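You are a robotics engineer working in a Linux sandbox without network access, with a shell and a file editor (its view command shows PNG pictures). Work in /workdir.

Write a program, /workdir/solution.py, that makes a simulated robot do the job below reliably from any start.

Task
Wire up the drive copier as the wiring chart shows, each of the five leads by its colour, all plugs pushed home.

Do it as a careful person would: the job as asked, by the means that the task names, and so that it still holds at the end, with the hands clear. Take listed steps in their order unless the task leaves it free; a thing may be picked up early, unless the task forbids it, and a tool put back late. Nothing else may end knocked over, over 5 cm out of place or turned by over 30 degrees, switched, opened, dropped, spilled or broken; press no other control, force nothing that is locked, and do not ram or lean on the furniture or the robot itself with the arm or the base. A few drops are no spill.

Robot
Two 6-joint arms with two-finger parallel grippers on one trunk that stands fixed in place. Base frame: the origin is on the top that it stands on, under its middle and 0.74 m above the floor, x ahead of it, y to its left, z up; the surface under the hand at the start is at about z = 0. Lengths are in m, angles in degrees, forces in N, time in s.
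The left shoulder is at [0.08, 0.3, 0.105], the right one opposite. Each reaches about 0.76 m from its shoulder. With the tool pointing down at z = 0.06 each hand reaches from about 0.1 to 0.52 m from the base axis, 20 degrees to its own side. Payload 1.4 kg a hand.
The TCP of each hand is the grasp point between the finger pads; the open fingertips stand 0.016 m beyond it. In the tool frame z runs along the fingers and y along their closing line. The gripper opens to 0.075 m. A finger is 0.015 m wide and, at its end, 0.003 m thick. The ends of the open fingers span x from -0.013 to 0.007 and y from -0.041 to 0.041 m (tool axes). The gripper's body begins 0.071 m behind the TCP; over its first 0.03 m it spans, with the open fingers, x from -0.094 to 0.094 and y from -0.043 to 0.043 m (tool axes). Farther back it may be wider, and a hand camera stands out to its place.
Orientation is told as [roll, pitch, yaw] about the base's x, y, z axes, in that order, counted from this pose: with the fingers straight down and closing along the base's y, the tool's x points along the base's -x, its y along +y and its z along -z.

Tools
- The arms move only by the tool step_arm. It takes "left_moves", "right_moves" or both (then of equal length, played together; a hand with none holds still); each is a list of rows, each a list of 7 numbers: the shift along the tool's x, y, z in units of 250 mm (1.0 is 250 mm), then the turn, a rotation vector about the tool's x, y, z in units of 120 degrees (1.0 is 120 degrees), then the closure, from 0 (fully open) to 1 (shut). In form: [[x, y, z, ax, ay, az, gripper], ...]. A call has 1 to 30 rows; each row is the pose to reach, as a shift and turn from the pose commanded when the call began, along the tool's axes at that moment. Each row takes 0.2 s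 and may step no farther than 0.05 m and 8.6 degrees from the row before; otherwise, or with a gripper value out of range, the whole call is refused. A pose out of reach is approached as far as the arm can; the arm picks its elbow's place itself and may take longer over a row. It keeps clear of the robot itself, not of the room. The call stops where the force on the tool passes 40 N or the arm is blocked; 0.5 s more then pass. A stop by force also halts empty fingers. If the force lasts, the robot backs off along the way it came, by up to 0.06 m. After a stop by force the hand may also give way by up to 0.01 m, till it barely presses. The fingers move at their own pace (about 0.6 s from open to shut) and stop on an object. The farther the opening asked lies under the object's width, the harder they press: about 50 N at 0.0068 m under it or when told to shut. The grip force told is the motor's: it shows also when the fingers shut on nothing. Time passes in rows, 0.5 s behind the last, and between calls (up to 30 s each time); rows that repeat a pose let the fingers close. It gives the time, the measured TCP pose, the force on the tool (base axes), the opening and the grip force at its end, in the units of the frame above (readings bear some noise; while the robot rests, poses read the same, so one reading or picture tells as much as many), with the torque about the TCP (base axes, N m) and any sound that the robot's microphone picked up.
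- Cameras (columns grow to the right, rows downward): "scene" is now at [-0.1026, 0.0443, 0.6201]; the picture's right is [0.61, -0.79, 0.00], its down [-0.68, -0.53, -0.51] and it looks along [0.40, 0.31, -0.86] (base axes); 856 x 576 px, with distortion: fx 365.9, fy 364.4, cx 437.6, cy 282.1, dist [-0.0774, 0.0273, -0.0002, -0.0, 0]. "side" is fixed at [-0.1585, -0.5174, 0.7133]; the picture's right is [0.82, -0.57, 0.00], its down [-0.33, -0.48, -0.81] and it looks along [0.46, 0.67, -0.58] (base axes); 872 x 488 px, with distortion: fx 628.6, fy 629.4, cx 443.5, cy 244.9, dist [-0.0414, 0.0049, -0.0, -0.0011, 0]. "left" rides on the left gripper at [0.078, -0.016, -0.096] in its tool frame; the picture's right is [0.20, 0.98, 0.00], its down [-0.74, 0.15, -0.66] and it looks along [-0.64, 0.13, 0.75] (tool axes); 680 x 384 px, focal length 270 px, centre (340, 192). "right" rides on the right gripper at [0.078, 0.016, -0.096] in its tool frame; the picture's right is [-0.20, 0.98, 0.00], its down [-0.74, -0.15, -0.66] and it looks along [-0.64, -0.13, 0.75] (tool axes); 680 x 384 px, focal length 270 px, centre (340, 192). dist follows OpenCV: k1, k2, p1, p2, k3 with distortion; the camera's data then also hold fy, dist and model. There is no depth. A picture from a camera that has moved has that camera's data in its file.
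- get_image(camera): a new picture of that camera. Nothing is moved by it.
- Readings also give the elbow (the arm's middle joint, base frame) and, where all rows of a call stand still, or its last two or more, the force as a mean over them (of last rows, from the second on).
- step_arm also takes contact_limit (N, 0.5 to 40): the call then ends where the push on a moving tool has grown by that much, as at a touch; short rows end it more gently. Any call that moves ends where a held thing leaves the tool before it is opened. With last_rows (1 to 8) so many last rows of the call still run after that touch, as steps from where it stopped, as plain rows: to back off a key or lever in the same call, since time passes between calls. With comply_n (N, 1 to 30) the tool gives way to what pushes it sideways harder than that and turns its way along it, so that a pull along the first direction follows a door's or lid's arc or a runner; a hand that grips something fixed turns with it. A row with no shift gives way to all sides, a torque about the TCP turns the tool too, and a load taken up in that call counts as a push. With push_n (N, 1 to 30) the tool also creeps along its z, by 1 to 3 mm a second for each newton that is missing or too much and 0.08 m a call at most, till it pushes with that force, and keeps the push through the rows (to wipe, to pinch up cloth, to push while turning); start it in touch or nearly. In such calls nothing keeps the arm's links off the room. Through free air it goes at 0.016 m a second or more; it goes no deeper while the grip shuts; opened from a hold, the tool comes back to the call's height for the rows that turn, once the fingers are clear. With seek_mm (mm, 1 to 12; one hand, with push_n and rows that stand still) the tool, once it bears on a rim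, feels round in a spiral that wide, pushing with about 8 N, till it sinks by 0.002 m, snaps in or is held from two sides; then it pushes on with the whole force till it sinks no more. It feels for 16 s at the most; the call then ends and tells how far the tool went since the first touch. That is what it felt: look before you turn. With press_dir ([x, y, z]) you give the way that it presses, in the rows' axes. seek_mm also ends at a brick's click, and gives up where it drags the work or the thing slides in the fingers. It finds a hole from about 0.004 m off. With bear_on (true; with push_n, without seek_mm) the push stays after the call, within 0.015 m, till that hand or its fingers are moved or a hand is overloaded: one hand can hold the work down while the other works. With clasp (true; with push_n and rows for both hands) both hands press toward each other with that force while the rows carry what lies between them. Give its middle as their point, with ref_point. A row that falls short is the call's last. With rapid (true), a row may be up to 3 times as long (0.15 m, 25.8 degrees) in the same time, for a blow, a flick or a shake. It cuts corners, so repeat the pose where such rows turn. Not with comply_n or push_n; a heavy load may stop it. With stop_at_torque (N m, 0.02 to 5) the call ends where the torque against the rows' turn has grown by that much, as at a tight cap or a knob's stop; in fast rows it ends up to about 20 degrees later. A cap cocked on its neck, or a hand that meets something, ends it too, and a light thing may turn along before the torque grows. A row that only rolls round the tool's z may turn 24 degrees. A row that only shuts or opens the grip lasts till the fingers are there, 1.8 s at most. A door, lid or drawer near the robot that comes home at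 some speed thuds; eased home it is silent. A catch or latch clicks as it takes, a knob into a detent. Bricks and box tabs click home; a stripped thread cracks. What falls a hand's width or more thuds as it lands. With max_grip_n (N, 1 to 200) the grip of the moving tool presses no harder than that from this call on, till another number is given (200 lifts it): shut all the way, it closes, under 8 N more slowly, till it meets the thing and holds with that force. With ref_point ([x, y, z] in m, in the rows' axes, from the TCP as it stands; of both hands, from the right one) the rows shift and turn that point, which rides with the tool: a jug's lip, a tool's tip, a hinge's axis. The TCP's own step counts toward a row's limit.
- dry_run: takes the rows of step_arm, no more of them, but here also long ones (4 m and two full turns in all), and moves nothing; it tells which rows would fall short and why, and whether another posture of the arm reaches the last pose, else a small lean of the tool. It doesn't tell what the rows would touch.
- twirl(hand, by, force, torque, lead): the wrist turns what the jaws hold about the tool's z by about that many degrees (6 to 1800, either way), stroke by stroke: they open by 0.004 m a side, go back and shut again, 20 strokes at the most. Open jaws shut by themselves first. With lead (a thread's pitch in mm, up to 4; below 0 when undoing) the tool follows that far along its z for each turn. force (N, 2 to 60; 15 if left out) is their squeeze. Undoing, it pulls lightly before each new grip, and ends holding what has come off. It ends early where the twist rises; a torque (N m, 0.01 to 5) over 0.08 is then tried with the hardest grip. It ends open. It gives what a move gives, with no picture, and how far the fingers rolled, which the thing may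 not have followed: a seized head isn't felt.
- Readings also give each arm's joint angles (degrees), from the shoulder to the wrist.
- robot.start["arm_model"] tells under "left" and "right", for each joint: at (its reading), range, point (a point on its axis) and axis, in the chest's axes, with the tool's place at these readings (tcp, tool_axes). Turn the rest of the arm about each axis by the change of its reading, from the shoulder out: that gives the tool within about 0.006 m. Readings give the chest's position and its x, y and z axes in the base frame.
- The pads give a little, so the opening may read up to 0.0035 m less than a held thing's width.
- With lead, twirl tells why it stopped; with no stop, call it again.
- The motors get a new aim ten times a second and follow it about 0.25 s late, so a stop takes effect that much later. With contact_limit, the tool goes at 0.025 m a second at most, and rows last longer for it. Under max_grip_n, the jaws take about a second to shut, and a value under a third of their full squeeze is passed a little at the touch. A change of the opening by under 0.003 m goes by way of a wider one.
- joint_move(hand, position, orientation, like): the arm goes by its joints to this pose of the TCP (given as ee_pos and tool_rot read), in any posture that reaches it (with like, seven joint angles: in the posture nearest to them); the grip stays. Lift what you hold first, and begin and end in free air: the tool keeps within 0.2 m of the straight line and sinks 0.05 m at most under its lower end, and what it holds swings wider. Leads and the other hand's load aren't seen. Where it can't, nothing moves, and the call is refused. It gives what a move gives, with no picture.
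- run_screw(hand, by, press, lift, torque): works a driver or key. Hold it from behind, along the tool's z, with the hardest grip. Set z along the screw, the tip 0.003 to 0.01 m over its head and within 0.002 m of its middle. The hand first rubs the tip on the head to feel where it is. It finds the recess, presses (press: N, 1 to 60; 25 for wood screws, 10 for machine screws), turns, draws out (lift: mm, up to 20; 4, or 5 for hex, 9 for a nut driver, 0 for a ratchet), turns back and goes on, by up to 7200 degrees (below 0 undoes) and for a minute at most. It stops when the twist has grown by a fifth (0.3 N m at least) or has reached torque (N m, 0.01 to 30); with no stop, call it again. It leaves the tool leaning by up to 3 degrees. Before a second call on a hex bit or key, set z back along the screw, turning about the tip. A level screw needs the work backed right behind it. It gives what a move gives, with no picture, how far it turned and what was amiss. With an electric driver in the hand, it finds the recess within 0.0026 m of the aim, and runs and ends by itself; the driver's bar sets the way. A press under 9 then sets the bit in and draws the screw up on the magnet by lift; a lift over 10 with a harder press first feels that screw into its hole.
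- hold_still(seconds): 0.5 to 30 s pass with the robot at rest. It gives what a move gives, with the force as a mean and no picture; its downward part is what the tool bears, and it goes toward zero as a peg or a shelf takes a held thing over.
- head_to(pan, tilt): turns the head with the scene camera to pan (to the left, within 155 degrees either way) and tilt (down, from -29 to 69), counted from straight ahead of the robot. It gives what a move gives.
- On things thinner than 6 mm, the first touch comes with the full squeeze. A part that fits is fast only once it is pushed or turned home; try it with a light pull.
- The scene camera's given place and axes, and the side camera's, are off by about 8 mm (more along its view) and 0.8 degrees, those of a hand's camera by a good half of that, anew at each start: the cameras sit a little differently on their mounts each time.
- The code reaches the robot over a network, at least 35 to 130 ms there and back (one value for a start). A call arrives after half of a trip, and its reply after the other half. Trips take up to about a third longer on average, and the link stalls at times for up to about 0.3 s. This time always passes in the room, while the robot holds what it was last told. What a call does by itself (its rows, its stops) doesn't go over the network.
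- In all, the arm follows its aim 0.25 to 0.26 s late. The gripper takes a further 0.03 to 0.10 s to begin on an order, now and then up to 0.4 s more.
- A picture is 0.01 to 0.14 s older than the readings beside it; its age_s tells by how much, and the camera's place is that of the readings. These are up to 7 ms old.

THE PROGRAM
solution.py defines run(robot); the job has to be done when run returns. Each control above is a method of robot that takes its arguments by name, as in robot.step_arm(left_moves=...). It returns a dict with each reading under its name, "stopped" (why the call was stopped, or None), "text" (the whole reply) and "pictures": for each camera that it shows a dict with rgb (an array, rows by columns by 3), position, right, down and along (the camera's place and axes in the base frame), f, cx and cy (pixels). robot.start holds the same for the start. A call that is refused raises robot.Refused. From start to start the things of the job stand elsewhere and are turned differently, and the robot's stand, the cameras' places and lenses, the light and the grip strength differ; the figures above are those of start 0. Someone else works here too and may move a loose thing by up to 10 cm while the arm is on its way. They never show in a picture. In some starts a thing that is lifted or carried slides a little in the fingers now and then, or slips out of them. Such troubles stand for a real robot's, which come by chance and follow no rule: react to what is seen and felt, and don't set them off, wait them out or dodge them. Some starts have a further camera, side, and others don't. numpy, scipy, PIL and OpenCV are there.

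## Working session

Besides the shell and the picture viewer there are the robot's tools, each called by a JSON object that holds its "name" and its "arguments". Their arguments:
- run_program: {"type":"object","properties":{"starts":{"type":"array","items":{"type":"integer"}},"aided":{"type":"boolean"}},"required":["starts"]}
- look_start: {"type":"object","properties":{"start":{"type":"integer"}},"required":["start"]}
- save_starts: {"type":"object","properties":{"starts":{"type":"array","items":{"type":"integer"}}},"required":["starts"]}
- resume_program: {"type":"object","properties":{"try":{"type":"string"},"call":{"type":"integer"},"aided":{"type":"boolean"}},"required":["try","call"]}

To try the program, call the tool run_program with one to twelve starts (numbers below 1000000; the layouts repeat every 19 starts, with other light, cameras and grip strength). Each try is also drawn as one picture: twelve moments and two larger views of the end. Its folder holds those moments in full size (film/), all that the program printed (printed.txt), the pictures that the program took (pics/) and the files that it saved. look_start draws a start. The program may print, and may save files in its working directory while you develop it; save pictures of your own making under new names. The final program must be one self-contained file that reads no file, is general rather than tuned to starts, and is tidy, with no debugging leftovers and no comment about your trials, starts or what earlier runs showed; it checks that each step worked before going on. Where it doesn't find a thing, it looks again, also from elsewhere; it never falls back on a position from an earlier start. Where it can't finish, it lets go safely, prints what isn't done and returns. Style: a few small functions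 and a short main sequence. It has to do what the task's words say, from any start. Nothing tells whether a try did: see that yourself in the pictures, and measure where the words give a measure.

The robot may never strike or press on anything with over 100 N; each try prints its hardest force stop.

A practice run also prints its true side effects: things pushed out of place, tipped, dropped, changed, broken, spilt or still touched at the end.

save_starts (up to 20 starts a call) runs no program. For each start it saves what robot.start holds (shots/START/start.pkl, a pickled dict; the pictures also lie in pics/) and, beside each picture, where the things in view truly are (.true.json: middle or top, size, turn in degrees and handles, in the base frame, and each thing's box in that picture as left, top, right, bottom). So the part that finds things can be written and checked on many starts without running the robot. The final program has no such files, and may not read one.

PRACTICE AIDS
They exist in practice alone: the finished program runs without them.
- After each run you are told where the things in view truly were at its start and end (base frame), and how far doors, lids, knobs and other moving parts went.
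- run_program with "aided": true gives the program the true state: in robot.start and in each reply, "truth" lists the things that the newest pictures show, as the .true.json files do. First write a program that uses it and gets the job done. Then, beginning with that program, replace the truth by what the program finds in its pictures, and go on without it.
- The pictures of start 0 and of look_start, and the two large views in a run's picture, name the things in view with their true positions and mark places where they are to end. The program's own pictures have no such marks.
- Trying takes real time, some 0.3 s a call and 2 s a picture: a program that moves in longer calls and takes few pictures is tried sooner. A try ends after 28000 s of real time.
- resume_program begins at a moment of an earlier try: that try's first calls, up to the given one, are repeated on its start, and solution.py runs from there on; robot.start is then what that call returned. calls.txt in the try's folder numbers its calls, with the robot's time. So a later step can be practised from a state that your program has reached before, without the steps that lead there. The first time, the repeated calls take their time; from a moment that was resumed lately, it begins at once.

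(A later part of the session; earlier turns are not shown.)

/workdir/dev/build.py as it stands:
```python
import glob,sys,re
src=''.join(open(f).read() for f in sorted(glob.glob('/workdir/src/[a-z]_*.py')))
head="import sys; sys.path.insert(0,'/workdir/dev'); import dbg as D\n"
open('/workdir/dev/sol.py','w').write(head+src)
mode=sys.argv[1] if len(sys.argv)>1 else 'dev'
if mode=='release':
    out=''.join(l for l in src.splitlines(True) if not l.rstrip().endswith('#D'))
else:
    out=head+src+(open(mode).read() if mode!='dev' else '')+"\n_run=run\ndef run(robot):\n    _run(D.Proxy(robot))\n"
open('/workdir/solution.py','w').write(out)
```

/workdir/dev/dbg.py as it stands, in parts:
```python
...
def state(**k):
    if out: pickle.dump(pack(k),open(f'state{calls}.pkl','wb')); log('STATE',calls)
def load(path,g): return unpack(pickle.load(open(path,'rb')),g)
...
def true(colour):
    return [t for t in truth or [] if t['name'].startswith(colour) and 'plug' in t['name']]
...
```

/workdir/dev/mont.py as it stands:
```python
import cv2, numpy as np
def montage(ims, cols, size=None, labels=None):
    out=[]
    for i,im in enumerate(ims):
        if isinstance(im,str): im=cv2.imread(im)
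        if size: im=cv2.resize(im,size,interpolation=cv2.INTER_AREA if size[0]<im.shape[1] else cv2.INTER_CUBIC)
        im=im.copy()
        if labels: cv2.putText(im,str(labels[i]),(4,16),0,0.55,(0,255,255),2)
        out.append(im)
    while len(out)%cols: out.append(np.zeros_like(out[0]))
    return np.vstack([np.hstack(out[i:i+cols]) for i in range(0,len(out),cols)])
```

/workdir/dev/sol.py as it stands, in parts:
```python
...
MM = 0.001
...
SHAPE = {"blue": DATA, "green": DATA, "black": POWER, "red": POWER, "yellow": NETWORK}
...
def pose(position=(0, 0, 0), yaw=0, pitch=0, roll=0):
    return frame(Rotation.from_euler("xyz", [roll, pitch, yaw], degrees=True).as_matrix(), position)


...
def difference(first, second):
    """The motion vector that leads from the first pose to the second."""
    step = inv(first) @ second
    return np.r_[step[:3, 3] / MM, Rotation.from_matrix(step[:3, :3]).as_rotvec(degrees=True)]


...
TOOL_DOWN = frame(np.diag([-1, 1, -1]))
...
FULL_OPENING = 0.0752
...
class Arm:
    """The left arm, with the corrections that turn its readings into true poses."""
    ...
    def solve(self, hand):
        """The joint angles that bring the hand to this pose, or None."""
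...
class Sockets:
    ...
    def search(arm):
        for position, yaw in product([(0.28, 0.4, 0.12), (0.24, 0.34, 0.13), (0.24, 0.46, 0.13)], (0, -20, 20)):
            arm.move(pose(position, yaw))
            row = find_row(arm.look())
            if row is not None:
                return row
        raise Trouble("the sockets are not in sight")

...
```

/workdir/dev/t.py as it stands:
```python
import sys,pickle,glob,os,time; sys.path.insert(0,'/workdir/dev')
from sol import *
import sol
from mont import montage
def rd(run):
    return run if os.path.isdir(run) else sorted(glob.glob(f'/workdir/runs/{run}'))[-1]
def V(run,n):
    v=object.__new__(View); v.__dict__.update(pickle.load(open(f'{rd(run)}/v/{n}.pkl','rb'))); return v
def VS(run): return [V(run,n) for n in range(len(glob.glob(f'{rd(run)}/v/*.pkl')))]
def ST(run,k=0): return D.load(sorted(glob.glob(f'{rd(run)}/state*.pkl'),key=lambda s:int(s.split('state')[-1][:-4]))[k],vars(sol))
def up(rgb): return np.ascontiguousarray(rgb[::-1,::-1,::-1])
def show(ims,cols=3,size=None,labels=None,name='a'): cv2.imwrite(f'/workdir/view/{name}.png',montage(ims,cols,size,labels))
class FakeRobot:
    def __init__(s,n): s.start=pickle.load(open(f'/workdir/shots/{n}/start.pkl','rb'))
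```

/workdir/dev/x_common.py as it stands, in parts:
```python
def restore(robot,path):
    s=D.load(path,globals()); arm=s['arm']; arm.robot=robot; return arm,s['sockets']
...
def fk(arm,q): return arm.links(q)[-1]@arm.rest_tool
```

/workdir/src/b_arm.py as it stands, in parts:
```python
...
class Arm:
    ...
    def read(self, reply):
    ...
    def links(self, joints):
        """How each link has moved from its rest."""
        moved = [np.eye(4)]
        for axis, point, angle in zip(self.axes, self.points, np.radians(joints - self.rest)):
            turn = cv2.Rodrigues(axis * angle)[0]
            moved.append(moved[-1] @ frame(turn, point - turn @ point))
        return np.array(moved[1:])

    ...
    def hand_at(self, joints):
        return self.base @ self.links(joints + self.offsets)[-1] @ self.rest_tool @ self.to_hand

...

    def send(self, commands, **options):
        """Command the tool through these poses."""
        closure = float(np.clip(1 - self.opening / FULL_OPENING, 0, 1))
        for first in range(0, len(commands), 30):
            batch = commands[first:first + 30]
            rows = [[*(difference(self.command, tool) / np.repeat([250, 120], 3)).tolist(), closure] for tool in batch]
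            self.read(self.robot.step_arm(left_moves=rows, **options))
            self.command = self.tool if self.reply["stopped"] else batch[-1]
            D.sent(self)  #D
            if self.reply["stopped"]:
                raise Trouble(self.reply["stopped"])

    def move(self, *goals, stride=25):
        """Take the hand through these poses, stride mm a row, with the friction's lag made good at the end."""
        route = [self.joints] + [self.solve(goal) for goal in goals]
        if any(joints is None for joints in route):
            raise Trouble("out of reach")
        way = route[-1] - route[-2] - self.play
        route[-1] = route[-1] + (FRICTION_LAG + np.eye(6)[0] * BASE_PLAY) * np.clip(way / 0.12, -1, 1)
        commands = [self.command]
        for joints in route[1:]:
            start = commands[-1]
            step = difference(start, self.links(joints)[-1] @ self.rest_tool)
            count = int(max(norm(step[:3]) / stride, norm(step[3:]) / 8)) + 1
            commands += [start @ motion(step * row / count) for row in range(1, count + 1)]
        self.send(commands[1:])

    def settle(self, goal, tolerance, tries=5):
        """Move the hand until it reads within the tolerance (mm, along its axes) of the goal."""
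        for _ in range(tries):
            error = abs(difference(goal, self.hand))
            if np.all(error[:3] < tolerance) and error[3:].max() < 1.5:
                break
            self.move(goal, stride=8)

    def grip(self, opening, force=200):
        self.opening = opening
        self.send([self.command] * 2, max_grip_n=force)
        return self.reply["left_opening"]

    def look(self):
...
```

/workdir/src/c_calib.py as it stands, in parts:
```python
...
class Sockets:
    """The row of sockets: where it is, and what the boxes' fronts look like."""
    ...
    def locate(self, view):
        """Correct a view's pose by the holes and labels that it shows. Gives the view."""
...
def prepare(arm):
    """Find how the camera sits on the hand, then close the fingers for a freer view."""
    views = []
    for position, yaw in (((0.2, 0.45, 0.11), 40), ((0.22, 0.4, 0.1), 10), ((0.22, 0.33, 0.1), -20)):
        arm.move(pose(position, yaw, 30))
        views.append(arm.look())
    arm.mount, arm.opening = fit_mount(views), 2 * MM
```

```bash
cd /workdir/dev && cat > e2.py <<'E'
from t import *
vs=VS('007_start6')
show([up(v.rgb) for v in vs[14:21]]+[cv2.imread('../runs/007_start6/scene.png')],3,(510,288))
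E
python3 e2.py
cat > e3.py <<'E'
from t import *
import json
arm=Arm(FakeRobot(0))
rows=[]
for n in range(19):
    T={}
    for f in glob.glob(f'../shots/{n}/**/*.true.json',recursive=True):
        j=json.load(open(f)); j=j if isinstance(j,list) else j.get('things',j)
        for t in j:
            if 'plug' in t['name']: T[(t['name'].split()[0],t['centre'][1]>.36)]=t
    s=''
    for k in sorted(T,key=lambda k:(k[1],T[k]['centre'][0])):
        t=T[k]; G=pose(t['centre'],t['yaw']+90)@pose([-.006,0,-.002]); q=arm.solve(G); q2=arm.solve(pose([0,0,.05])@G)
        s+=' %s%d,%d,%d%s'%(k[0][:3],t['centre'][0]*1e3,t['centre'][1]*1e3,(t['yaw']+270)%360-180,'!' if q is None or q2 is None else '')
    print(n,s); rows.append(T)
pickle.dump(rows,open('layouts.pkl','wb'))
print(arm.limits)
E
python3 e3.py
```

```text
0  bla176,235,-102 blu196,121,-88 gre239,74,-90 yel343,147,-85 red345,258,-86 blu179,515,92 bla235,624,87 gre282,463,72 yel312,542,95 red317,652,94
1  bla148,248,-99 blu211,82,-85 gre270,129,-87 red290,251,-91 yel336,196,-89 blu161,469,82 bla237,632,78 gre253,523,93 red294,646,89 yel333,592,90
2  blu182,146,-88 bla228,239,-82 gre258,140,-88 yel313,155,-93 red346,232,-90 blu170,540,92 bla172,630,98 gre246,533,92 red306,623,95 yel359,546,94
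3  blu172,250,-82 bla210,255,-86 gre232,190,-94 red286,229,-94 yel317,125,-89 blu121,640,98 bla185,649,94 gre256,584,86 red317,622,86 yel339,520,82
4  blu144,129,-95 bla160,243,-95 gre266,167,-87 red301,260,-82 yel353,168,-88 blu164,522,91 bla193,636,85 gre245,561,93 yel316,559,90 red360,638,92
5  blu184,165,-78 bla219,248,-88 gre240,127,-92 red301,247,-82 yel362,159,-87 blu100,550,102 bla203,642,92 gre253,521,88 yel327,551,84 red363,613,105
6  blu191,135,-81 bla222,232,-92 gre250,160,-91 red279,260,-97 yel329,134,-93 blu132,525,99 bla233,626,88 gre258,554,89 red329,651,83 yel349,529,87
7  bla218,257,-94 blu218,138,-75 gre293,81,-86 red317,238,-84 yel339,237,-88 blu115,518,105 bla249,651,86 gre262,467,69 red291,631,86 yel322,633,92
8  blu158,261,-106! bla204,254,-89 gre243,71,-89 yel343,103,-86 red357,233,-87 bla169,646,95 gre240,465,89 blu271,638,72 yel313,498,94 red333,627,93
9  blu156,146,-95 bla232,250,-77 gre251,100,-99 red305,185,-91 yel358,258,-89 bla144,635,103 blu187,539,85 red315,579,89 gre335,482,87 yel350,654,91
10  blu171,137,-92 bla227,233,-93 gre279,101,-86 red300,174,-91 yel336,116,-94 blu185,531,88 bla246,627,87 gre250,494,94 red307,568,89 yel362,512,86
11  blu121,133,-98 gre195,82,-95 bla226,217,-85 red282,233,-93 yel358,144,-91 blu177,523,82 bla226,612,89 gre270,467,79 red302,627,87 yel364,540,89
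12  blu170,214,-91 bla220,210,-90 gre227,125,-93 red289,229,-86 yel360,152,-90 blu178,608,89 bla218,604,90 gre250,518,87 red261,623,94 yel360,548,90
13  blu168,245,-95 gre267,129,-88 red305,160,-83 bla311,227,-91 yel344,102,-88 blu204,637,85 gre250,522,92 red289,553,92 bla338,620,86 yel341,498,87
14  blu116,152,-99 bla212,247,-108 gre246,118,-92 yel332,147,-88 red362,229,-70 blu180,540,81 gre240,512,91 bla271,635,86 red325,617,96 yel363,541,92
15  blu183,100,-82 bla217,201,-90 gre239,81,-92 red295,245,-89 yel315,159,-94 blu131,490,98 bla220,595,90 gre255,474,88 red290,640,91 yel342,554,86
16  blu182,117,-91 bla231,240,-93 gre287,164,-84 yel303,238,-108 red339,116,-94 blu192,511,89 bla254,634,84 gre256,556,95 yel349,628,89 red365,510,86
17  blu134,76,-100 bla217,240,-83 gre224,169,-94 red333,126,-91 yel350,218,-89 bla170,631,97 blu211,462,75 gre243,562,87 red315,519,99 yel345,614,91
18  blu167,175,-93 bla223,237,-87 gre277,157,-88 red282,253,-92 yel323,191,-92 blu187,568,87 bla200,630,93 gre270,551,91 red300,647,87 yel337,586,88
[[-148.  173.]
 [ -88.  118.]
 [   2.  175.]
 [ -88.   88.]
 [   2.  178.]
 [-118.  118.]]
```

View /workdir/view/a.png

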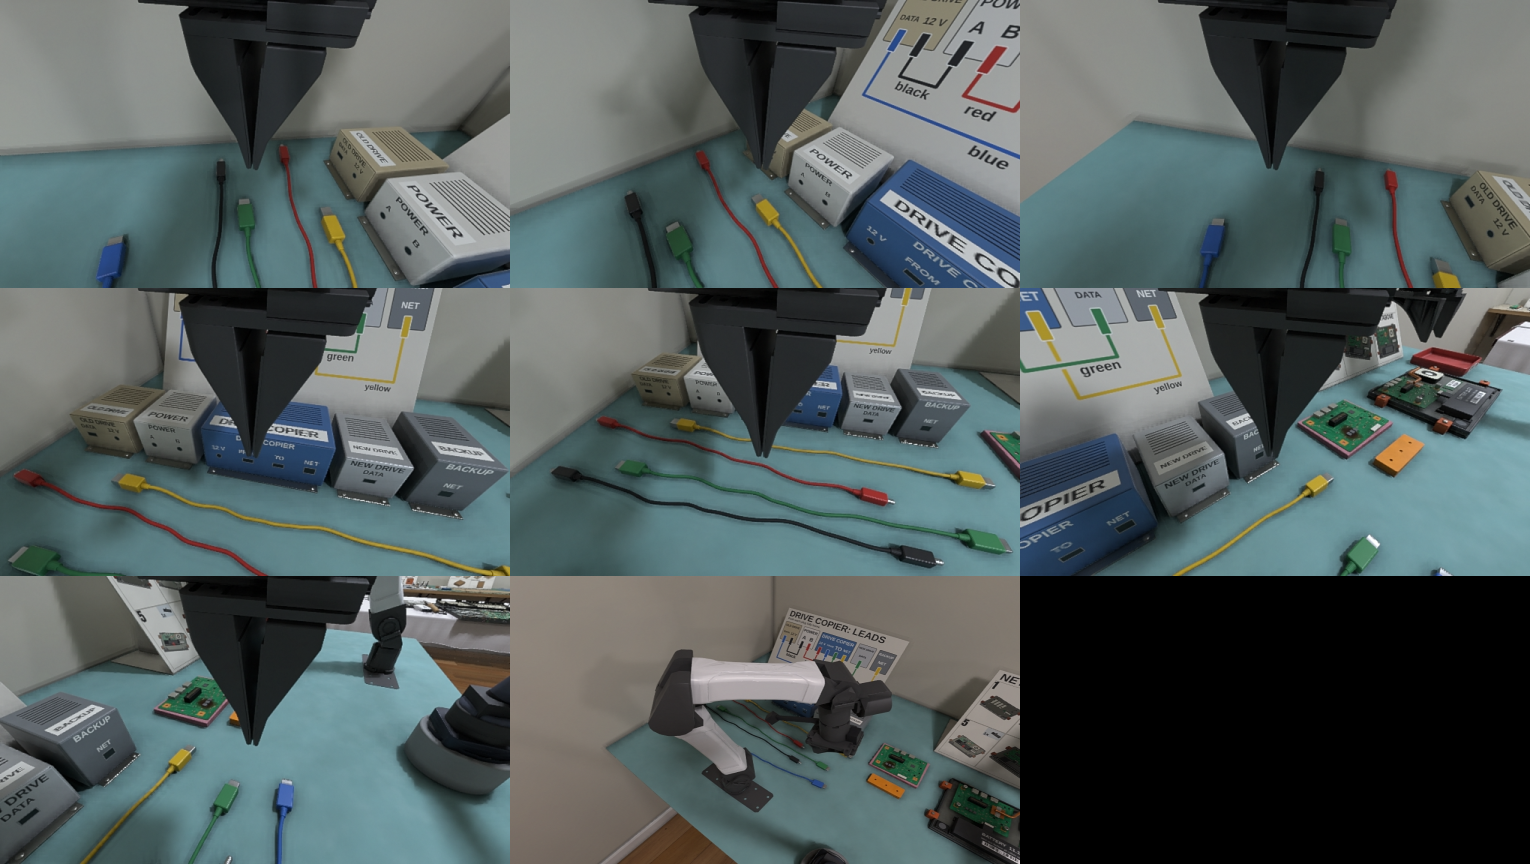

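```bash
cd /workdir && cat dev/x_common.py > dev/x.py; cat >> dev/x.py <<'E'
import pickle
def dry(arm,goals):
    rows=[[*(difference(arm.command,fk(arm,arm.solve(g)))/np.repeat([250,120],3)).tolist(),.6] for g in goals]
    r=arm.robot.dry_run(left_moves=rows); return r
def run(robot):
    arm,sockets=restore(robot,'/workdir/runs/007_start6/state28.pkl')
    arm.offsets=np.zeros(6); arm.base=np.eye(4)
    first=True
    for yaw,pitch in ((-70,0),(-90,0),(-110,0),(-90,35),(0,0),(0,35),(90,0)):
        for y in (.1,.15,.2,.25,.3,.4):
            gs=[(x,pose([x,y,.003],yaw,pitch)) for x in np.arange(.32,.09,-.02)]; gs=[g for g in gs if arm.solve(g[1]) is not None]
            if not gs: continue
            r=dry(arm,[g[1] for g in gs])
            if first: D.log(r.keys()); first=False
            D.log(yaw,pitch,y,[round(g[0]*100) for g in gs],r['text'])
E
python3 dev/build.py dev/x.py
```

```text
(no output)
```

{"name": "resume_program", "arguments": {"try": "007_start6", "call": 28, "aided": true}}

```text
start 6: the program ran to its end; ended at 31 s after 35 calls; force stops 0; side effects: none; picture: runs/011_start6/film.png
truly, at the start (base frame, m): yellow network lead middle [0.339, 0.332, 0.003]; yellow network plug middle [0.349, 0.529, 0.007], turned -3.0 degrees; yellow network plug middle [0.329, 0.134, 0.007], turned 177.0 degrees; red power lead middle [0.305, 0.455, 0.003]; red power plug middle [0.329, 0.651, 0.006], turned -7.0 degrees; red power plug middle [0.279, 0.26, 0.006], turned 173.0 degrees; green data lead middle [0.254, 0.357, 0.003]; green data plug middle [0.258, 0.554, 0.005], turned -1.0 degrees; green data plug middle [0.25, 0.16, 0.005], turned 179.0 degrees; black power lead middle [0.227, 0.429, 0.003]; black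 power plug middle [0.233, 0.626, 0.006], turned -2.0 degrees; black power plug middle [0.222, 0.232, 0.006], turned 178.0 degrees; blue data lead middle [0.162, 0.33, 0.003]; blue data plug middle [0.132, 0.525, 0.005], turned 9.0 degrees; blue data plug middle [0.191, 0.135, 0.005], turned -171.0 degrees; knurled board screw middle [0.336, -0.272, 0.02], turned -90.0 degrees
truly, at the end (base frame, m): yellow network lead middle [0.339, 0.332, 0.003]; yellow network plug middle [0.349, 0.529, 0.007], turned -3.0 degrees; yellow network plug middle [0.329, 0.134, 0.007], turned 177.0 degrees; red power lead middle [0.305, 0.455, 0.003]; red power plug middle [0.279, 0.26, 0.006], turned 173.0 degrees; green data lead middle [0.254, 0.357, 0.003]; green data plug middle [0.258, 0.554, 0.005], turned -1.0 degrees; green data plug middle [0.25, 0.16, 0.005], turned 179.0 degrees; black power lead middle [0.227, 0.429, 0.003]; black power plug middle [0.233, 0.626, 0.006], turned -2.0 degrees; black power plug middle [0.222, 0.232, 0.006], turned 178.0 degrees; blue data lead middle [0.162, 0.33, 0.003]; blue data plug middle [0.132, 0.525, 0.005], turned 9.0 degrees; blue data plug middle [0.191, 0.135, 0.005], turned -171.0 degrees; knurled board screw middle [0.336, -0.272, 0.02], turned -90.0 degrees; new board middle [0.366, -0.22, 0.021], turned -90.0 degrees
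```

```bash
cd /workdir && R=$(ls -d runs/* | tail -1); echo $R; cut -d']' -f2- $R/log.txt | cut -c1-700 | head -6
```

```text
runs/011_start6
 dict_keys(['stopped', 'text', 'left hand would fall short', 'truth', 'pictures'])
 -70 0 0.1 [32, 30, 28, 26, 24, 22, 20, 18, 16, 14, 12, 10] left hand would fall short: row 8, 9, 10, 11, 12 (row 8: the arm would meet the robot's body; short by 0.006 m and 0.0 degrees; no clear posture reaches the last pose from here; it does with the tool turned by [14.0, 5.0, 0.0] degrees about the base axes)
 -70 0 0.15 [32, 30, 28, 26, 24, 22, 20, 18, 16, 14, 12, 10] left hand would fall short: row 8, 9, 10, 11, 12 (row 8: the arm would meet the robot's body; short by 0.009 m and 0.0 degrees; no clear posture reaches the last pose from here; it does with the tool turned by [26.0, -9.0, 12.0] degrees about the base axes)
 -70 0 0.2 [32, 30, 28, 26, 24, 22, 20, 18, 16, 14, 12, 10] left hand would fall short: row 9, 10, 11, 12 (row 9: the arm would meet the robot's body; short by 0.021 m and 0.0 degrees; no clear posture reaches the last pose from here)
 -70 0 0.25 [32, 30, 28, 26, 24, 22, 20, 18, 16, 14, 12] left hand would fall short: row 8, 9, 10, 11 (row 8: the arm would meet the robot's body; short by 0.004 m and 0.0 degrees; no clear posture reaches the last pose from here)
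 -70 0 0.3 [32, 30, 28, 26, 24, 22, 20, 18, 16] left hand would fall short: row 9 (row 9: the arm would meet the robot's body; short by 0.016 m and 0.0 degrees; no clear posture reaches the last pose from here; it does with the tool turned by [-4.0, 12.0, -9.0] degrees about the base axes)
```

```bash
cd /workdir && python3 - <<'E'
import re
for l in open('runs/011_start6/log.txt').readlines()[1:]:
    m=re.match(r'\[.*?\] (\S+) (\S+) (\S+) (\[.*?\]) (.*)',l)
    if not m: print(l[:100]); continue
    xs=eval(m[4]); r=re.search(r'row ([\d, ]+)',m[5]); bad=[int(a) for a in r[1].replace(',',' ').split()] if r else []
    ok=[x for i,x in enumerate(xs) if i+1 not in bad]
    print(m[1],m[2],m[3],'min x',min(ok) if ok else None, '' if r else m[5][:70],end=' | ' if m[3]!='0.4' else '\n')
E
```

```text
-70 0 0.1 min x 20  | -70 0 0.15 min x 20  | -70 0 0.2 min x 18  | -70 0 0.25 min x 20  | -70 0 0.3 min x 18  | -70 0 0.4 min x 26 every row is in reach
-90 0 0.1 min x 14  | -90 0 0.15 min x 14  | -90 0 0.2 min x 14  | -90 0 0.25 min x 18  | -90 0 0.3 min x 22 every row is in reach | -110 0 0.1 min x 10 every row is in reach | -110 0 0.15 min x 10 every row is in reach | -110 0 0.2 min x 14  | -110 0 0.25 min x 32 every row is in reach | -90 35 0.1 min x 10 every row is in reach | -90 35 0.15 min x 12  | -90 35 0.2 min x 16  | -90 35 0.25 min x 14  | -90 35 0.3 min x 18  | -90 35 0.4 min x 18 every row is in reach
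0 0 0.1 min x 10 every row is in reach | 0 0 0.15 min x 10 every row is in reach | 0 0 0.2 min x 24  | 0 0 0.25 min x 26  | 0 0 0.3 min x 26  | 0 0 0.4 min x 26 
0 35 0.1 min x 10 every row is in reach | 0 35 0.15 min x 10 every row is in reach | 0 35 0.2 min x 12  | 0 35 0.25 min x 16  | 0 35 0.3 min x 22  | 0 35 0.4 min x 10 every row is in reach
90 0 0.3 min x 22 every row is in reach | 90 0 0.4 min x 14 
```

```bash
cd /workdir && python3 - <<'E'
s=open('src/b_arm.py').read()
s=s.replace('''    def send(self, commands, **options):
        """Command the tool through these poses."""
        closure = float(np.clip(1 - self.opening / FULL_OPENING, 0, 1))
''','''    def tool_at(self, joints):
        return self.links(joints)[-1] @ self.rest_tool

    def rows(self, commands):
        closure = float(np.clip(1 - self.opening / FULL_OPENING, 0, 1))
        return [[*(difference(self.command, tool) / np.repeat([250, 120], 3)).tolist(), closure] for tool in commands]

    def reaches(self, *goals):
        route = [self.solve(goal) for goal in goals]
        if any(joints is None for joints in route):
            return False
        return "fall short" not in self.robot.dry_run(left_moves=self.rows(map(self.tool_at, route)))["text"]

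    def restart(self, goal):
        """Go to a pose in free air by an absolute command, so that the commanded pose is known exactly."""
        joints = self.solve(goal)
        tool = self.tool_at(joints)
        turn = Rotation.from_matrix((tool @ TOOL_DOWN)[:3, :3]).as_euler("xyz", degrees=True)
        self.read(self.robot.joint_move(hand="left", position=tool[:3, 3].tolist(), orientation=turn.tolist(),
                                        like=np.insert(joints, 2, 0).tolist()))
        self.command = tool

    def send(self, commands, **options):
        """Command the tool through these poses."""
''')
s=s.replace('''            rows = [[*(difference(self.command, tool) / np.repeat([250, 120], 3)).tolist(), closure] for tool in batch]
            self.read(self.robot.step_arm(left_moves=rows, **options))''','''            self.read(self.robot.step_arm(left_moves=self.rows(batch), **options))''')
s=s.replace("self.base @ self.links(joints + self.offsets)[-1] @ self.rest_tool @ self.to_hand","self.base @ self.tool_at(joints + self.offsets) @ self.to_hand").replace("difference(start, self.links(joints)[-1] @ self.rest_tool)","difference(start, self.tool_at(joints))")
open('src/b_arm.py','w').write(s)
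s=open('src/c_calib.py').read()
s=s.replace("""    views = []
    for position, yaw in (((0.2, 0.45, 0.11), 40), ((0.22, 0.4, 0.1), 10), ((0.22, 0.33, 0.1), -20)):
""","""    arm.restart(pose([0.22, 0.45, 0.12], 40, 30))
    views = [arm.look()]
    for position, yaw in (((0.22, 0.4, 0.1), 10), ((0.22, 0.33, 0.1), -20)):
""")
s=s.replace("    arm.restart(pose([0.22","    arm.move(pose([0.24, 0.43, 0.12], 30, 30))\n    arm.restart(pose([0.22")
open('src/c_calib.py','w').write(s)
E
cat dev/x_common.py > dev/x.py; cat >> dev/x.py <<'E'
def run(robot):
    arm = Arm(robot)
    prepare(arm)
    sockets = Sockets(arm)
    arm.move(pose([.25,.4,.1],0,20))
    D.state(arm=arm, sockets=sockets)
    T={}
    for p,yaw in (((.22,.34),0),((.22,.36),80),((.17,.5),85),((.29,.54),70),((.25,.46),10),((.27,.25),-20),((.29,.2),-75),((.2,.22),-85)):
        try: arm.move(pose([*p,.11],yaw,35)); sockets.locate(arm.look())
        except Trouble as e: D.log(e,p)
        for t in D.truth:
            if 'plug' in t['name']: T[(t['name'].split()[0],t['centre'][1]>.36)]=t
    W=sockets.row@inv(pose([.400,.620,0]))
    rng=np.random.default_rng(int(abs(arm.offsets[3])*1e5))
    for (colour,left),t in sorted(T.items(),key=lambda k:(k[0][1],k[1]['centre'][0])):
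        L,w,h=SHAPE[colour][0]
        if t['centre'][0]>.345 or (rng.random()<.4 and colour!='black'): continue
        P=W@pose(t['centre'],t['yaw']+90)@pose([-(SHAPE[colour][1,0]-.010)/2,0,0]); P[2,3]=0
        z=rng.choice([.5,2,3.5,5]); G=P@pose([-.005,0,z*MM])
        if not arm.reaches(pose([0,0,.06])@G,G): continue
        try:
            arm.opening=w+.008
            arm.move(pose([0,0,.09])@G@pose([.02,0,0],0,30)); arm.look()
            arm.move(pose([0,0,.03])@G); arm.look()
            arm.move(pose([0,0,.015])@G); arm.look()
            arm.settle(G,.7,3); arm.look(); e=difference(G,arm.hand)
            o=arm.grip(0); arm.look(); D.log('GRIP',colour,z,e,o,D.tr(colour))
            arm.move(pose([0,0,.02])@G); arm.look(); D.log(D.tr(colour))
            arm.move(pose([0,0,.04])@G@pose([0,0,0],0,25)); arm.look()
            arm.move(pose([0,0,.002])@G); arm.grip(w+.008); arm.move(pose([0,0,.04])@G,pose([0,0,.1])@G@pose([0,0,0],0,30))
        except Trouble as e: D.log('TROUBLE',e); break
E
python3 dev/build.py dev/x.py
```

```text
(no output)
```

{"name": "run_program", "arguments": {"starts": [1,2,3,7,12,18], "aided": true}}

```text
start 1: the program ran to its end; ended at 76 s after 84 calls; force stops 0; side effects: none; picture: runs/012_start1/film.png
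truly, at the start (base frame, m): yellow network lead middle [0.334, 0.394, 0.003]; yellow network plug middle [0.333, 0.592, 0.007], turned 0.0 degrees; yellow network plug middle [0.336, 0.196, 0.007], turned -179.0 degrees; red power lead middle [0.293, 0.448, 0.003]; red power plug middle [0.294, 0.646, 0.006], turned -1.0 degrees; red power plug middle [0.29, 0.251, 0.006], turned 179.0 degrees; green data lead middle [0.261, 0.326, 0.003]; green data plug middle [0.253, 0.523, 0.005], turned 3.0 degrees; green data plug middle [0.27, 0.129, 0.005], turned -177.0 degrees; black power lead middle [0.194, 0.44, 0.003]; black power plug middle [0.237, 0.632, 0.006], turned -12.0 degrees; black power plug middle [0.148, 0.248, 0.006], turned 171.0 degrees; blue data lead middle [0.179, 0.276, 0.004]; blue data plug middle [0.161, 0.469, 0.005], turned -8.0 degrees; blue data plug middle [0.211, 0.082, 0.005], turned -175.0 degrees; knurled board screw middle [0.336, -0.272, 0.02], turned -90.0 degrees
truly, at the end (base frame, m): yellow network lead middle [0.334, 0.394, 0.003]; yellow network plug middle [0.333, 0.592, 0.007], turned 0.0 degrees; yellow network plug middle [0.336, 0.196, 0.007], turned -179.0 degrees; red power lead middle [0.293, 0.447, 0.003]; red power plug middle [0.293, 0.644, 0.006], turned -2.0 degrees; red power plug middle [0.288, 0.25, 0.006], turned 179.0 degrees; green data lead middle [0.254, 0.322, 0.003]; green data plug middle [0.254, 0.517, 0.005], turned 5.0 degrees; green data plug middle [0.269, 0.128, 0.005], turned -174.0 degrees; black power lead middle [0.194, 0.44, 0.003]; black power plug middle [0.237, 0.632, 0.006], turned -12.0 degrees; black power plug middle [0.148, 0.248, 0.006], turned 171.0 degrees; blue data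 lead middle [0.179, 0.276, 0.004]; blue data plug middle [0.161, 0.469, 0.005], turned -8.0 degrees; blue data plug middle [0.211, 0.082, 0.005], turned -175.0 degrees; knurled board screw middle [0.336, -0.272, 0.02], turned -90.0 degrees

start 2: the program ran to its end; ended at 102 s after 124 calls; force stops 0; side effects: none; picture: runs/012_start2/film.png
truly, at the start (base frame, m): yellow network lead middle [0.344, 0.349, 0.003]; yellow network plug middle [0.359, 0.546, 0.007], turned 4.0 degrees; yellow network plug middle [0.313, 0.155, 0.007], turned 177.0 degrees; red power lead middle [0.333, 0.428, 0.004]; red power plug middle [0.306, 0.623, 0.006], turned 5.0 degrees; red power plug middle [0.346, 0.232, 0.006], turned -180.0 degrees; green data lead middle [0.251, 0.337, 0.003]; green data plug middle [0.246, 0.533, 0.005], turned 2.0 degrees; green data plug middle [0.258, 0.14, 0.005], turned -178.0 degrees; black power lead middle [0.2, 0.434, 0.003]; black power plug middle [0.172, 0.63, 0.006], turned 8.0 degrees; black power plug middle [0.228, 0.239, 0.006], turned -172.0 degrees; blue data lead middle [0.177, 0.343, 0.003]; blue data plug middle [0.17, 0.54, 0.005], turned 2.0 degrees; blue data plug middle [0.182, 0.146, 0.005], turned -178.0 degrees; knurled board screw middle [0.336, -0.272, 0.02], turned -90.0 degrees
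truly, at the end (base frame, m): yellow network lead middle [0.34, 0.345, 0.005]; yellow network plug middle [0.36, 0.541, 0.007], turned -7.0 degrees; yellow network plug middle [0.311, 0.151, 0.007], turned 168.0 degrees; red power lead middle [0.333, 0.428, 0.004]; red power plug middle [0.306, 0.623, 0.006], turned 5.0 degrees; red power plug middle [0.346, 0.232, 0.006], turned -180.0 degrees; green data lead middle [0.245, 0.334, 0.003]; green data plug middle [0.247, 0.529, 0.005], turned 4.0 degrees; green data plug middle [0.257, 0.138, 0.005], turned -175.0 degrees; black power lead middle [0.205, 0.433, 0.003]; black power plug middle [0.172, 0.627, 0.006], turned 7.0 degrees; black power plug middle [0.228, 0.238, 0.006], turned -178.0 degrees; blue data lead middle [0.176, 0.341, 0.003]; blue data plug middle [0.17, 0.538, 0.005], turned -1.0 degrees; blue data plug middle [0.182, 0.145, 0.005], turned -177.0 degrees; knurled board screw middle [0.336, -0.272, 0.02], turned -90.0 degrees

start 3: the program ran to its end; ended at 94 s after 107 calls; force stops 0; side effects: none; picture: runs/012_start3/film.png
truly, at the start (base frame, m): yellow network lead middle [0.321, 0.323, 0.003]; yellow network plug middle [0.339, 0.52, 0.007], turned -8.0 degrees; yellow network plug middle [0.317, 0.125, 0.007], turned -179.0 degrees; red power lead middle [0.302, 0.425, 0.003]; red power plug middle [0.317, 0.622, 0.006], turned -4.0 degrees; red power plug middle [0.286, 0.229, 0.006], turned 176.0 degrees; green data lead middle [0.243, 0.387, 0.003]; green data plug middle [0.256, 0.584, 0.005], turned -4.0 degrees; green data plug middle [0.232, 0.19, 0.005], turned 176.0 degrees; black power lead middle [0.198, 0.452, 0.003]; black power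 plug middle [0.185, 0.649, 0.006], turned 4.0 degrees; black power plug middle [0.21, 0.255, 0.006], turned -176.0 degrees; blue data lead middle [0.147, 0.445, 0.003]; blue data plug middle [0.121, 0.64, 0.005], turned 8.0 degrees; blue data plug middle [0.172, 0.25, 0.005], turned -172.0 degrees; knurled board screw middle [0.336, -0.272, 0.02], turned -90.0 degrees
truly, at the end (base frame, m): yellow network lead middle [0.325, 0.323, 0.003]; yellow network plug middle [0.339, 0.52, 0.007], turned -6.0 degrees; yellow network plug middle [0.315, 0.125, 0.007], turned 179.0 degrees; red power lead middle [0.302, 0.425, 0.003]; red power plug middle [0.317, 0.622, 0.006], turned -4.0 degrees; red power plug middle [0.286, 0.229, 0.006], turned 176.0 degrees; green data lead middle [0.236, 0.384, 0.003]; green data plug middle [0.256, 0.578, 0.005], turned -1.0 degrees; green data plug middle [0.231, 0.189, 0.005], turned -178.0 degrees; black power lead middle [0.198, 0.456, 0.003]; black power plug middle [0.184, 0.653, 0.006], turned 1.0 degrees; black power plug middle [0.21, 0.259, 0.006], turned -177.0 degrees; blue data lead middle [0.147, 0.445, 0.003]; blue data plug middle [0.121, 0.64, 0.005], turned 8.0 degrees; blue data plug middle [0.172, 0.25, 0.005], turned -172.0 degrees; knurled board screw middle [0.336, -0.272, 0.02], turned -90.0 degrees

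start 7: the program ran to its end; ended at 88 s after 100 calls; force stops 0; side effects: none; picture: runs/012_start7/film.png
truly, at the start (base frame, m): yellow network lead middle [0.33, 0.435, 0.003]; yellow network plug middle [0.322, 0.633, 0.007], turned 2.0 degrees; yellow network plug middle [0.339, 0.237, 0.007], turned -178.0 degrees; red power lead middle [0.295, 0.434, 0.003]; red power plug middle [0.291, 0.631, 0.006], turned -4.0 degrees; red power plug middle [0.317, 0.238, 0.006], turned -174.0 degrees; green data lead middle [0.263, 0.275, 0.003]; green data plug middle [0.262, 0.467, 0.005], turned -21.0 degrees; green data plug middle [0.293, 0.081, 0.005], turned -176.0 degrees; black power lead middle [0.233, 0.454, 0.003]; black power plug middle [0.249, 0.651, 0.006], turned -4.0 degrees; black power plug middle [0.218, 0.257, 0.006], turned 176.0 degrees; blue data lead middle [0.167, 0.328, 0.003]; blue data plug middle [0.115, 0.518, 0.005], turned 15.0 degrees; blue data plug middle [0.218, 0.138, 0.005], turned -165.0 degrees; knurled board screw middle [0.336, -0.272, 0.02], turned -90.0 degrees
truly, at the end (base frame, m): yellow network lead middle [0.332, 0.425, 0.003]; yellow network plug middle [0.322, 0.623, 0.007], turned 3.0 degrees; yellow network plug middle [0.339, 0.227, 0.007], turned -179.0 degrees; red power lead middle [0.295, 0.434, 0.003]; red power plug middle [0.317, 0.238, 0.006], turned -174.0 degrees; green data lead middle [0.263, 0.275, 0.003]; green data plug middle [0.262, 0.467, 0.005], turned -21.0 degrees; green data plug middle [0.293, 0.081, 0.005], turned -176.0 degrees; black power lead middle [0.235, 0.453, 0.003]; black power plug middle [0.248, 0.649, 0.006], turned -6.0 degrees;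 black power plug middle [0.218, 0.257, 0.006], turned 172.0 degrees; blue data lead middle [0.167, 0.327, 0.003]; blue data plug middle [0.115, 0.516, 0.005], turned 13.0 degrees; blue data plug middle [0.218, 0.137, 0.005], turned -164.0 degrees; knurled board screw middle [0.336, -0.272, 0.02], turned -90.0 degrees; new board middle [0.366, -0.22, 0.021], turned -90.0 degrees

start 12: the program ran to its end; ended at 81 s after 99 calls; force stops 0; side effects: none; picture: runs/012_start12/film.png
truly, at the start (base frame, m): yellow network lead middle [0.36, 0.35, 0.003]; yellow network plug middle [0.36, 0.548, 0.007], turned 0.0 degrees; yellow network plug middle [0.36, 0.152, 0.007], turned 180.0 degrees; red power lead middle [0.276, 0.426, 0.003]; red power plug middle [0.261, 0.623, 0.006], turned 4.0 degrees; red power plug middle [0.289, 0.229, 0.006], turned -176.0 degrees; green data lead middle [0.238, 0.322, 0.003]; green data plug middle [0.25, 0.518, 0.005], turned -3.0 degrees; green data plug middle [0.227, 0.125, 0.005], turned 177.0 degrees; black power lead middle [0.219, 0.407, 0.003]; black power plug middle [0.218, 0.604, 0.006], turned 0.0 degrees; black power plug middle [0.22, 0.21, 0.006], turned -180.0 degrees; blue data lead middle [0.175, 0.411, 0.003]; blue data plug middle [0.178, 0.608, 0.005], turned -1.0 degrees; blue data plug middle [0.17, 0.214, 0.005], turned 179.0 degrees; knurled board screw middle [0.336, -0.272, 0.02], turned -90.0 degrees
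truly, at the end (base frame, m): yellow network lead middle [0.36, 0.35, 0.003]; yellow network plug middle [0.36, 0.548, 0.007], turned 0.0 degrees; yellow network plug middle [0.36, 0.152, 0.007], turned 180.0 degrees; red power lead middle [0.274, 0.421, 0.003]; red power plug middle [0.261, 0.618, 0.006], turned 3.0 degrees; red power plug middle [0.286, 0.224, 0.006], turned -176.0 degrees; green data lead middle [0.237, 0.322, 0.003]; green data plug middle [0.25, 0.518, 0.005], turned -3.0 degrees; green data plug middle [0.227, 0.125, 0.005], turned 177.0 degrees; black power lead middle [0.223, 0.405, 0.004]; black power plug middle [0.218, 0.602, 0.006], turned -1.0 degrees; black power plug middle [0.222, 0.209, 0.006], turned 176.0 degrees; blue data lead middle [0.176, 0.41, 0.003]; blue data plug middle [0.177, 0.606, 0.005], turned -4.0 degrees; blue data plug middle [0.171, 0.213, 0.005], turned 179.0 degrees; knurled board screw middle [0.336, -0.272, 0.02], turned -90.0 degrees

start 18: the program ran to its end; ended at 122 s after 145 calls; force stops 1, the hardest at 40 N; side effects: none; picture: runs/012_start18/film.png
truly, at the start (base frame, m): yellow network lead middle [0.33, 0.389, 0.003]; yellow network plug middle [0.337, 0.586, 0.007], turned -2.0 degrees; yellow network plug middle [0.323, 0.191, 0.007], turned 178.0 degrees; red power lead middle [0.292, 0.449, 0.003]; red power plug middle [0.3, 0.647, 0.006], turned -3.0 degrees; red power plug middle [0.282, 0.253, 0.006], turned 178.0 degrees; green data lead middle [0.272, 0.354, 0.003]; green data plug middle [0.27, 0.551, 0.005], turned 1.0 degrees; green data plug middle [0.277, 0.157, 0.005], turned -178.0 degrees; black power lead middle [0.212, 0.433, 0.003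]; black power plug middle [0.2, 0.63, 0.006], turned 3.0 degrees; black power plug middle [0.223, 0.237, 0.006], turned -177.0 degrees; blue data lead middle [0.178, 0.372, 0.003]; blue data plug middle [0.187, 0.568, 0.005], turned -3.0 degrees; blue data plug middle [0.167, 0.175, 0.005], turned 177.0 degrees; knurled board screw middle [0.336, -0.272, 0.02], turned -90.0 degrees
truly, at the end (base frame, m): yellow network lead middle [0.334, 0.386, 0.003]; yellow network plug middle [0.336, 0.583, 0.007], turned -4.0 degrees; yellow network plug middle [0.322, 0.19, 0.007], turned 171.0 degrees; red power lead middle [0.292, 0.449, 0.003]; red power plug middle [0.3, 0.645, 0.006], turned -4.0 degrees; red power plug middle [0.28, 0.252, 0.006], turned 178.0 degrees; green data lead middle [0.272, 0.354, 0.003]; green data plug middle [0.27, 0.551, 0.005], turned 1.0 degrees; green data plug middle [0.276, 0.157, 0.005], turned -177.0 degrees; black power lead middle [0.216, 0.432, 0.003]; black power plug middle [0.2, 0.628, 0.006], turned 3.0 degrees; black power plug middle [0.221, 0.236, 0.006], turned 176.0 degrees; blue data lead middle [0.183, 0.372, 0.003]; blue data plug middle [0.187, 0.567, 0.005], turned -1.0 degrees; blue data plug middle [0.168, 0.177, 0.005], turned -180.0 degrees; knurled board screw middle [0.336, -0.272, 0.02], turned -90.0 degrees
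```

```bash
cd /workdir; for R in runs/012*; do echo $R; grep -E "GRIP|TROUBLE|calib 10|!!" $R/log.txt | cut -c1-200; done
```

```text
runs/012_start1
[26s c28 v13] calib 10 [-0.    0.36 -0.33  1.69 -2.61 -0.94] [-0.48 -0.09  1.07  0.09  0.3   0.03] -0.3423 [399.83 612.4 ] -0.9401 slack 0.5291 px 0.0976
[52s c57 v26] GRIP green 3.5 [-0.11 -0.55 -0.46 -0.11  0.1  -0.01] 0.016 (253,523,5|3,90,h10) (268,129,5|-177,90,h10)
[65s c75 v33] GRIP red 3.5 [-0.2   0.16  0.1  -0.19  0.03 -0.09] 0.0108 (294,646,6|-1,90,h12) (290,251,6|179,90,h12)
[76s c84 v35] !! ['the left forearm leant on something, up to 28 N', 'stops so far: 1', 'stopped in row 22 (left hand): the arm was blocked (forearm on something outside); the commanded pose is now th
[76s c84 v35] TROUBLE stopped in row 22 (left hand): the arm was blocked (forearm on something outside); the commanded pose is now the measured one
runs/012_start12
[27s c28 v13] calib 10 [ 0.    0.55 -0.26 -0.01 -1.43 -0.53] [-0.44  0.26  1.18 -0.03  0.31  0.01] 1.3847 [402.54 615.5 ] -0.293 slack 0.4956 px 0.072
[52s c57 v26] GRIP blue 3.5 [-0.31  0.16  0.18  0.01  0.13 -0.03] 0.0157 (178,608,5|-1,90,h10) (169,214,5|179,90,h10)
[65s c75 v33] GRIP black 5.0 [-0.38  0.43  0.6  -0.06  0.06 -0.2 ] 0.0107 (218,604,6|0,90,h12) (221,210,6|-180,90,h12)
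[78s c94 v40] GRIP red 5.0 [0.08 0.55 0.07 0.02 0.01 0.01] 0.0108 (261,623,6|4,90,h12) (288,229,6|-176,91,h13)
[81s c99 v42] !! ['stopped in row 1 (left hand): the held thing left the tool; the commanded pose is now the measured one']
[81s c99 v42] TROUBLE stopped in row 1 (left hand): the held thing left the tool; the commanded pose is now the measured one
runs/012_start18
[26s c28 v13] calib 10 [-0.    0.28 -0.1   2.61 -0.3   0.88] [-0.36 -0.15  1.    0.06  0.26  0.03] -0.9227 [390.66 617.28] -0.2181 slack 0.4793 px 0.0924
[54s c58 v26] GRIP blue 0.5 [-0.71 -1.62  1.9  -0.5   0.23  0.12] 0.0159 (187,568,5|-3,90,h10) (163,175,5|178,91,h11)
[67s c76 v33] GRIP black 2.0 [-0.18 -0.24  0.22  0.18  0.02 -0.4 ] 0.0107 (200,630,6|3,90,h12) (221,237,6|-178,90,h12)
[81s c96 v40] GRIP red 3.5 [ 0.08  0.41  0.82  0.13 -0.03 -0.05] 0.0108 (300,647,6|-3,90,h12) (282,252,7|177,91,h13)
[96s c116 v47] GRIP yellow 3.5 [-0.43 -0.6  -0.14 -0.22 -0.    0.16] 0.0136 (337,586,7|-2,90,h13) (321,191,7|178,90,h13)
[108s c125 v49] !! ['the left forearm leant on something, up to 11 N']
[110s c127 v50] !! ['the left forearm leant on something, up to 11 N']
[114s c136 v54] GRIP blue 3.5 [ 1.1  -0.    0.99 -0.03 -0.25  0.06] 0.0158 (187,567,5|-3,90,h11) (168,174,5|179,90,h10)
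[122s c145 v56] !! ['the left forearm leant on something, up to 13 N', 'stops so far: 1, the hardest at 40 N', 'stopped in row 3 (left hand): the force on the tool passed its limit at 40 N (the readin
[122s c145 v56] TROUBLE stopped in row 3 (left hand): the force on the tool passed its limit at 40 N (the readings are from after the stop); the commanded pose is now the measured one
runs/012_start2
[27s c28 v13] calib 10 [-0.    0.22  0.11  2.25 -3.15  2.62] [-0.33 -0.19  0.87  0.03  0.41  0.03] -0.3176 [392.74 609.65] -0.6494 slack 0.4682 px 0.0707
[53s c56 v26] GRIP blue 5.0 [ 0.15  0.02  0.07 -0.2   0.21  0.09] 0.0156 (170,540,5|2,90,h10) (181,146,5|-178,90,h10)
[67s c76 v33] GRIP black 3.5 [-0.4  -0.49 -0.75 -0.14  0.02 -0.02] 0.011 (172,630,6|8,90,h12) (228,239,6|-172,90,h13)
[81s c95 v40] GRIP green 2.0 [ 0.13  0.24 -0.23 -0.05  0.05  0.1 ] 0.0159 (246,533,5|2,90,h10) (257,139,5|-178,90,h10)
[95s c115 v47] GRIP yellow 3.5 [-0.38 -0.84 -0.67 -0.18  0.14  0.02] 0.0137 (359,546,7|4,90,h13) (311,155,7|176,90,h14)
runs/012_start3
[27s c28 v13] calib 10 [ 0.    0.07  0.02  6.48 -0.82 -2.55] [-0.53  0.43  0.68 -0.18  0.31 -0.09] -5.3564 [372.32 620.47] 0.2953 slack 0.5821 px 0.1099
[54s c58 v26] GRIP black 0.5 [-0.38  1.35  1.49  0.28  0.09 -0.13] 0.0109 (185,649,6|4,90,h12) (209,255,6|-176,90,h12)
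[67s c76 v33] GRIP green 2.0 [-0.09  0.07  0.27  0.26 -0.01 -0.04] 0.0154 (256,584,5|-4,90,h10) (231,190,5|176,90,h10)
[82s c96 v40] GRIP yellow 2.0 [-0.36 -0.01  0.1  -0.03  0.17  0.04] 0.0137 (339,520,7|-8,90,h13) (314,125,7|-179,90,h14)
[94s c107 v42] !! ['the left forearm leant on something, up to 54 N', 'stops so far: 1', 'stopped in row 23 (left hand): the arm was blocked (forearm on something outside); the commanded pose is now t
[94s c107 v42] TROUBLE stopped in row 23 (left hand): the arm was blocked (forearm on something outside); the commanded pose is now the measured one
runs/012_start7
[28s c28 v13] calib 10 [-0.    0.16  0.14  1.89  2.12  0.67] [ 0.18  0.17  1.07 -0.05  0.35  0.01] -0.7432 [388.7  623.66] 0.4584 slack 0.5523 px 0.0854
[54s c56 v26] GRIP black 3.5 [-0.1   0.01  0.43 -0.12  0.09  0.03] 0.0108 (249,651,6|-4,90,h12) (219,257,6|176,90,h12)
[69s c75 v33] GRIP blue 2.0 [ 0.13  0.42 -0.16  0.05  0.07 -0.1 ] 0.0159 (115,518,5|15,90,h10) (218,138,5|-165,90,h10)
[85s c95 v40] GRIP yellow 5.0 [ 0.04 -0.3  -1.33 -0.19  0.05 -0.01] 0.0137 (322,633,7|2,90,h13) (339,237,7|-178,90,h13)
[88s c100 v42] !! ['stopped in row 3 (left hand): the held thing left the tool; the commanded pose is now the measured one']
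[88s c100 v42] TROUBLE stopped in row 3 (left hand): the held thing left the tool; the commanded pose is now the measured one
```

```bash
cd /workdir && ls runs/012_start1/film runs/012_start3/film | head -40; tail -2 runs/012_start1/replies.txt | cut -c1-250; tail -2 runs/012_start3/replies.txt | cut -c1-250;  grep -n -B1 leant runs/012_start18/replies.txt | cut -c1-250; tail -4 runs/012_start12/replies.txt | cut -c1-250; tail -4 runs/012_start7/replies.txt | cut -c1-250
```

```text
runs/012_start1/film:
00_0s.png
01_6s.png
02_12s.png
03_23s.png
04_29s.png
05_35s.png
06_42s.png
07_47s.png
08_52s.png
09_65s.png
10_71s.png
11_76s.png

runs/012_start3/film:
00_0s.png
01_6s.png
02_18s.png
03_24s.png
04_36s.png
05_43s.png
06_55s.png
07_61s.png
08_74s.png
09_79s.png
10_94s.png
11_94s.png
83 71.2 dry_run {'left_moves': 2} None None None None None None ['every row is in reach']
84 76.1 step_arm {'left_moves': 22} [0.2322, 0.5739, 0.1228] [2.9, -1.3, 59.0] [1.6, 0.7, 1.6] 0.0201 0.2 [-56.7, 20.0, 0.0, 81.4, 77.5, 92.9, 2.3] ['the left forearm leant on something, up to 28 N', 'stops so far: 1', 'stopped in row 22 (left hand):
106 88.6 dry_run {'left_moves': 2} None None None None None None ['every row is in reach']
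107 93.9 step_arm {'left_moves': 23} [0.3007, 0.608, 0.1211] [-1.8, -11.7, 72.2] [1.0, -0.3, 0.2] 0.0196 0.2 [-53.1, 25.1, 0.0, 73.9, 69.4, 92.1, 18.6] ['the left forearm leant on something, up to 54 N', 'stops so far: 1', 'stopped in row 23 (left ha
74-124 102.8 dry_run {'left_moves': 2} None None None None None None ['every row is in reach']
75:125 108.1 step_arm {'left_moves': 23} [0.1794, 0.5821, 0.1143] [0.1, -6.5, 85.2] [-0.2, -5.0, -0.3] 0.0249 0.2 [-68.4, 10.9, 0.0, 94.3, 68.6, 91.9, 16.8] ['the left forearm leant on something, up to 11 N']
76:127 109.5 step_arm {'left_moves': 4} [0.1805, 0.5666, 0.056] [-1.2, -37.9, 87.0] [1.2, 1.5, 0.2] 0.0249 0.2 [-60.4, -15.6, 0.0, 139.0, 21.4, 104.9, 21.4] ['the left forearm leant on something, up to 11 N']
--
87-144 121.0 dry_run {'left_moves': 2} None None None None None None ['every row is in reach']
88:145 122.1 step_arm {'left_moves': 4} [0.178, 0.5841, 0.12] [-0.4, -7.5, 86.7] [-0.3, 0.2, 0.5] 0.0197 0.0 [-68.9, 10.0, 0.0, 94.0, 68.7, 91.9, 17.7] ['the left forearm leant on something, up to 13 N', 'stops so far: 1, the hardest at 40 N', 'stopp
93 78.2 step_arm {'left_moves': 2, 'max_grip_n': 200} [0.2871, 0.2371, 0.0188] [0.0, -33.9, -85.4] [1.2, 0.8, -0.6] 0.0108 56.7 [1.7, -6.2, 0.0, 136.4, 45.6, 56.3, -82.4] []
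95 79.0 step_arm {'left_moves': 1} [0.2846, 0.2376, 0.0379] [-0.2, -33.9, -85.6] [-0.4, 0.5, -1.4] 0.0104 56.3 [1.7, -8.6, 0.0, 133.6, 51.1, 56.3, -82.8] []
97 80.4 step_arm {'left_moves': 4} [0.2859, 0.2307, 0.0596] [0.5, -8.9, -86.2] [-1.0, 2.0, -1.8] 0.0 43.6 [21.1, -6.1, 0.0, 124.3, 57.5, 82.2, -64.7] []
99 81.2 step_arm {'left_moves': 4} [0.2849, 0.2312, 0.0579] [0.3, -9.2, -86.1] [-1.0, -0.5, 0.1] 0.0 43.8 [20.8, -6.2, 0.0, 124.8, 57.2, 81.8, -64.9] ['stopped in row 1 (left hand): the held thing left the tool; the commanded pose is now the measured
94 84.7 step_arm {'left_moves': 2, 'max_grip_n': 200} [0.3395, 0.2459, 0.0243] [3.2, -37.4, -90.0] [0.6, -0.5, -0.6] 0.0137 51.9 [-2.5, 4.6, 0.0, 125.3, 47.9, 52.5, -90.7] []
96 85.6 step_arm {'left_moves': 1} [0.3379, 0.2467, 0.0426] [2.7, -37.4, -89.4] [0.4, -0.5, -3.0] 0.0137 52.1 [-2.7, 2.9, 0.0, 122.7, 52.7, 52.5, -90.6] []
98 87.1 step_arm {'left_moves': 4} [0.3373, 0.2358, 0.0661] [2.6, -13.2, -88.8] [-1.0, 0.6, 0.3] 0.015 0.0 [14.4, 1.2, 0.0, 115.8, 56.9, 78.1, -73.4] []
100 88.3 step_arm {'left_moves': 4} [0.3379, 0.2366, 0.0576] [2.4, -16.9, -89.0] [0.0, 1.1, -1.5] 0.0 39.8 [12.0, 1.1, 0.0, 117.8, 54.7, 74.2, -75.7] ['stopped in row 3 (left hand): the held thing left the tool; the commanded pose is now the measured
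```

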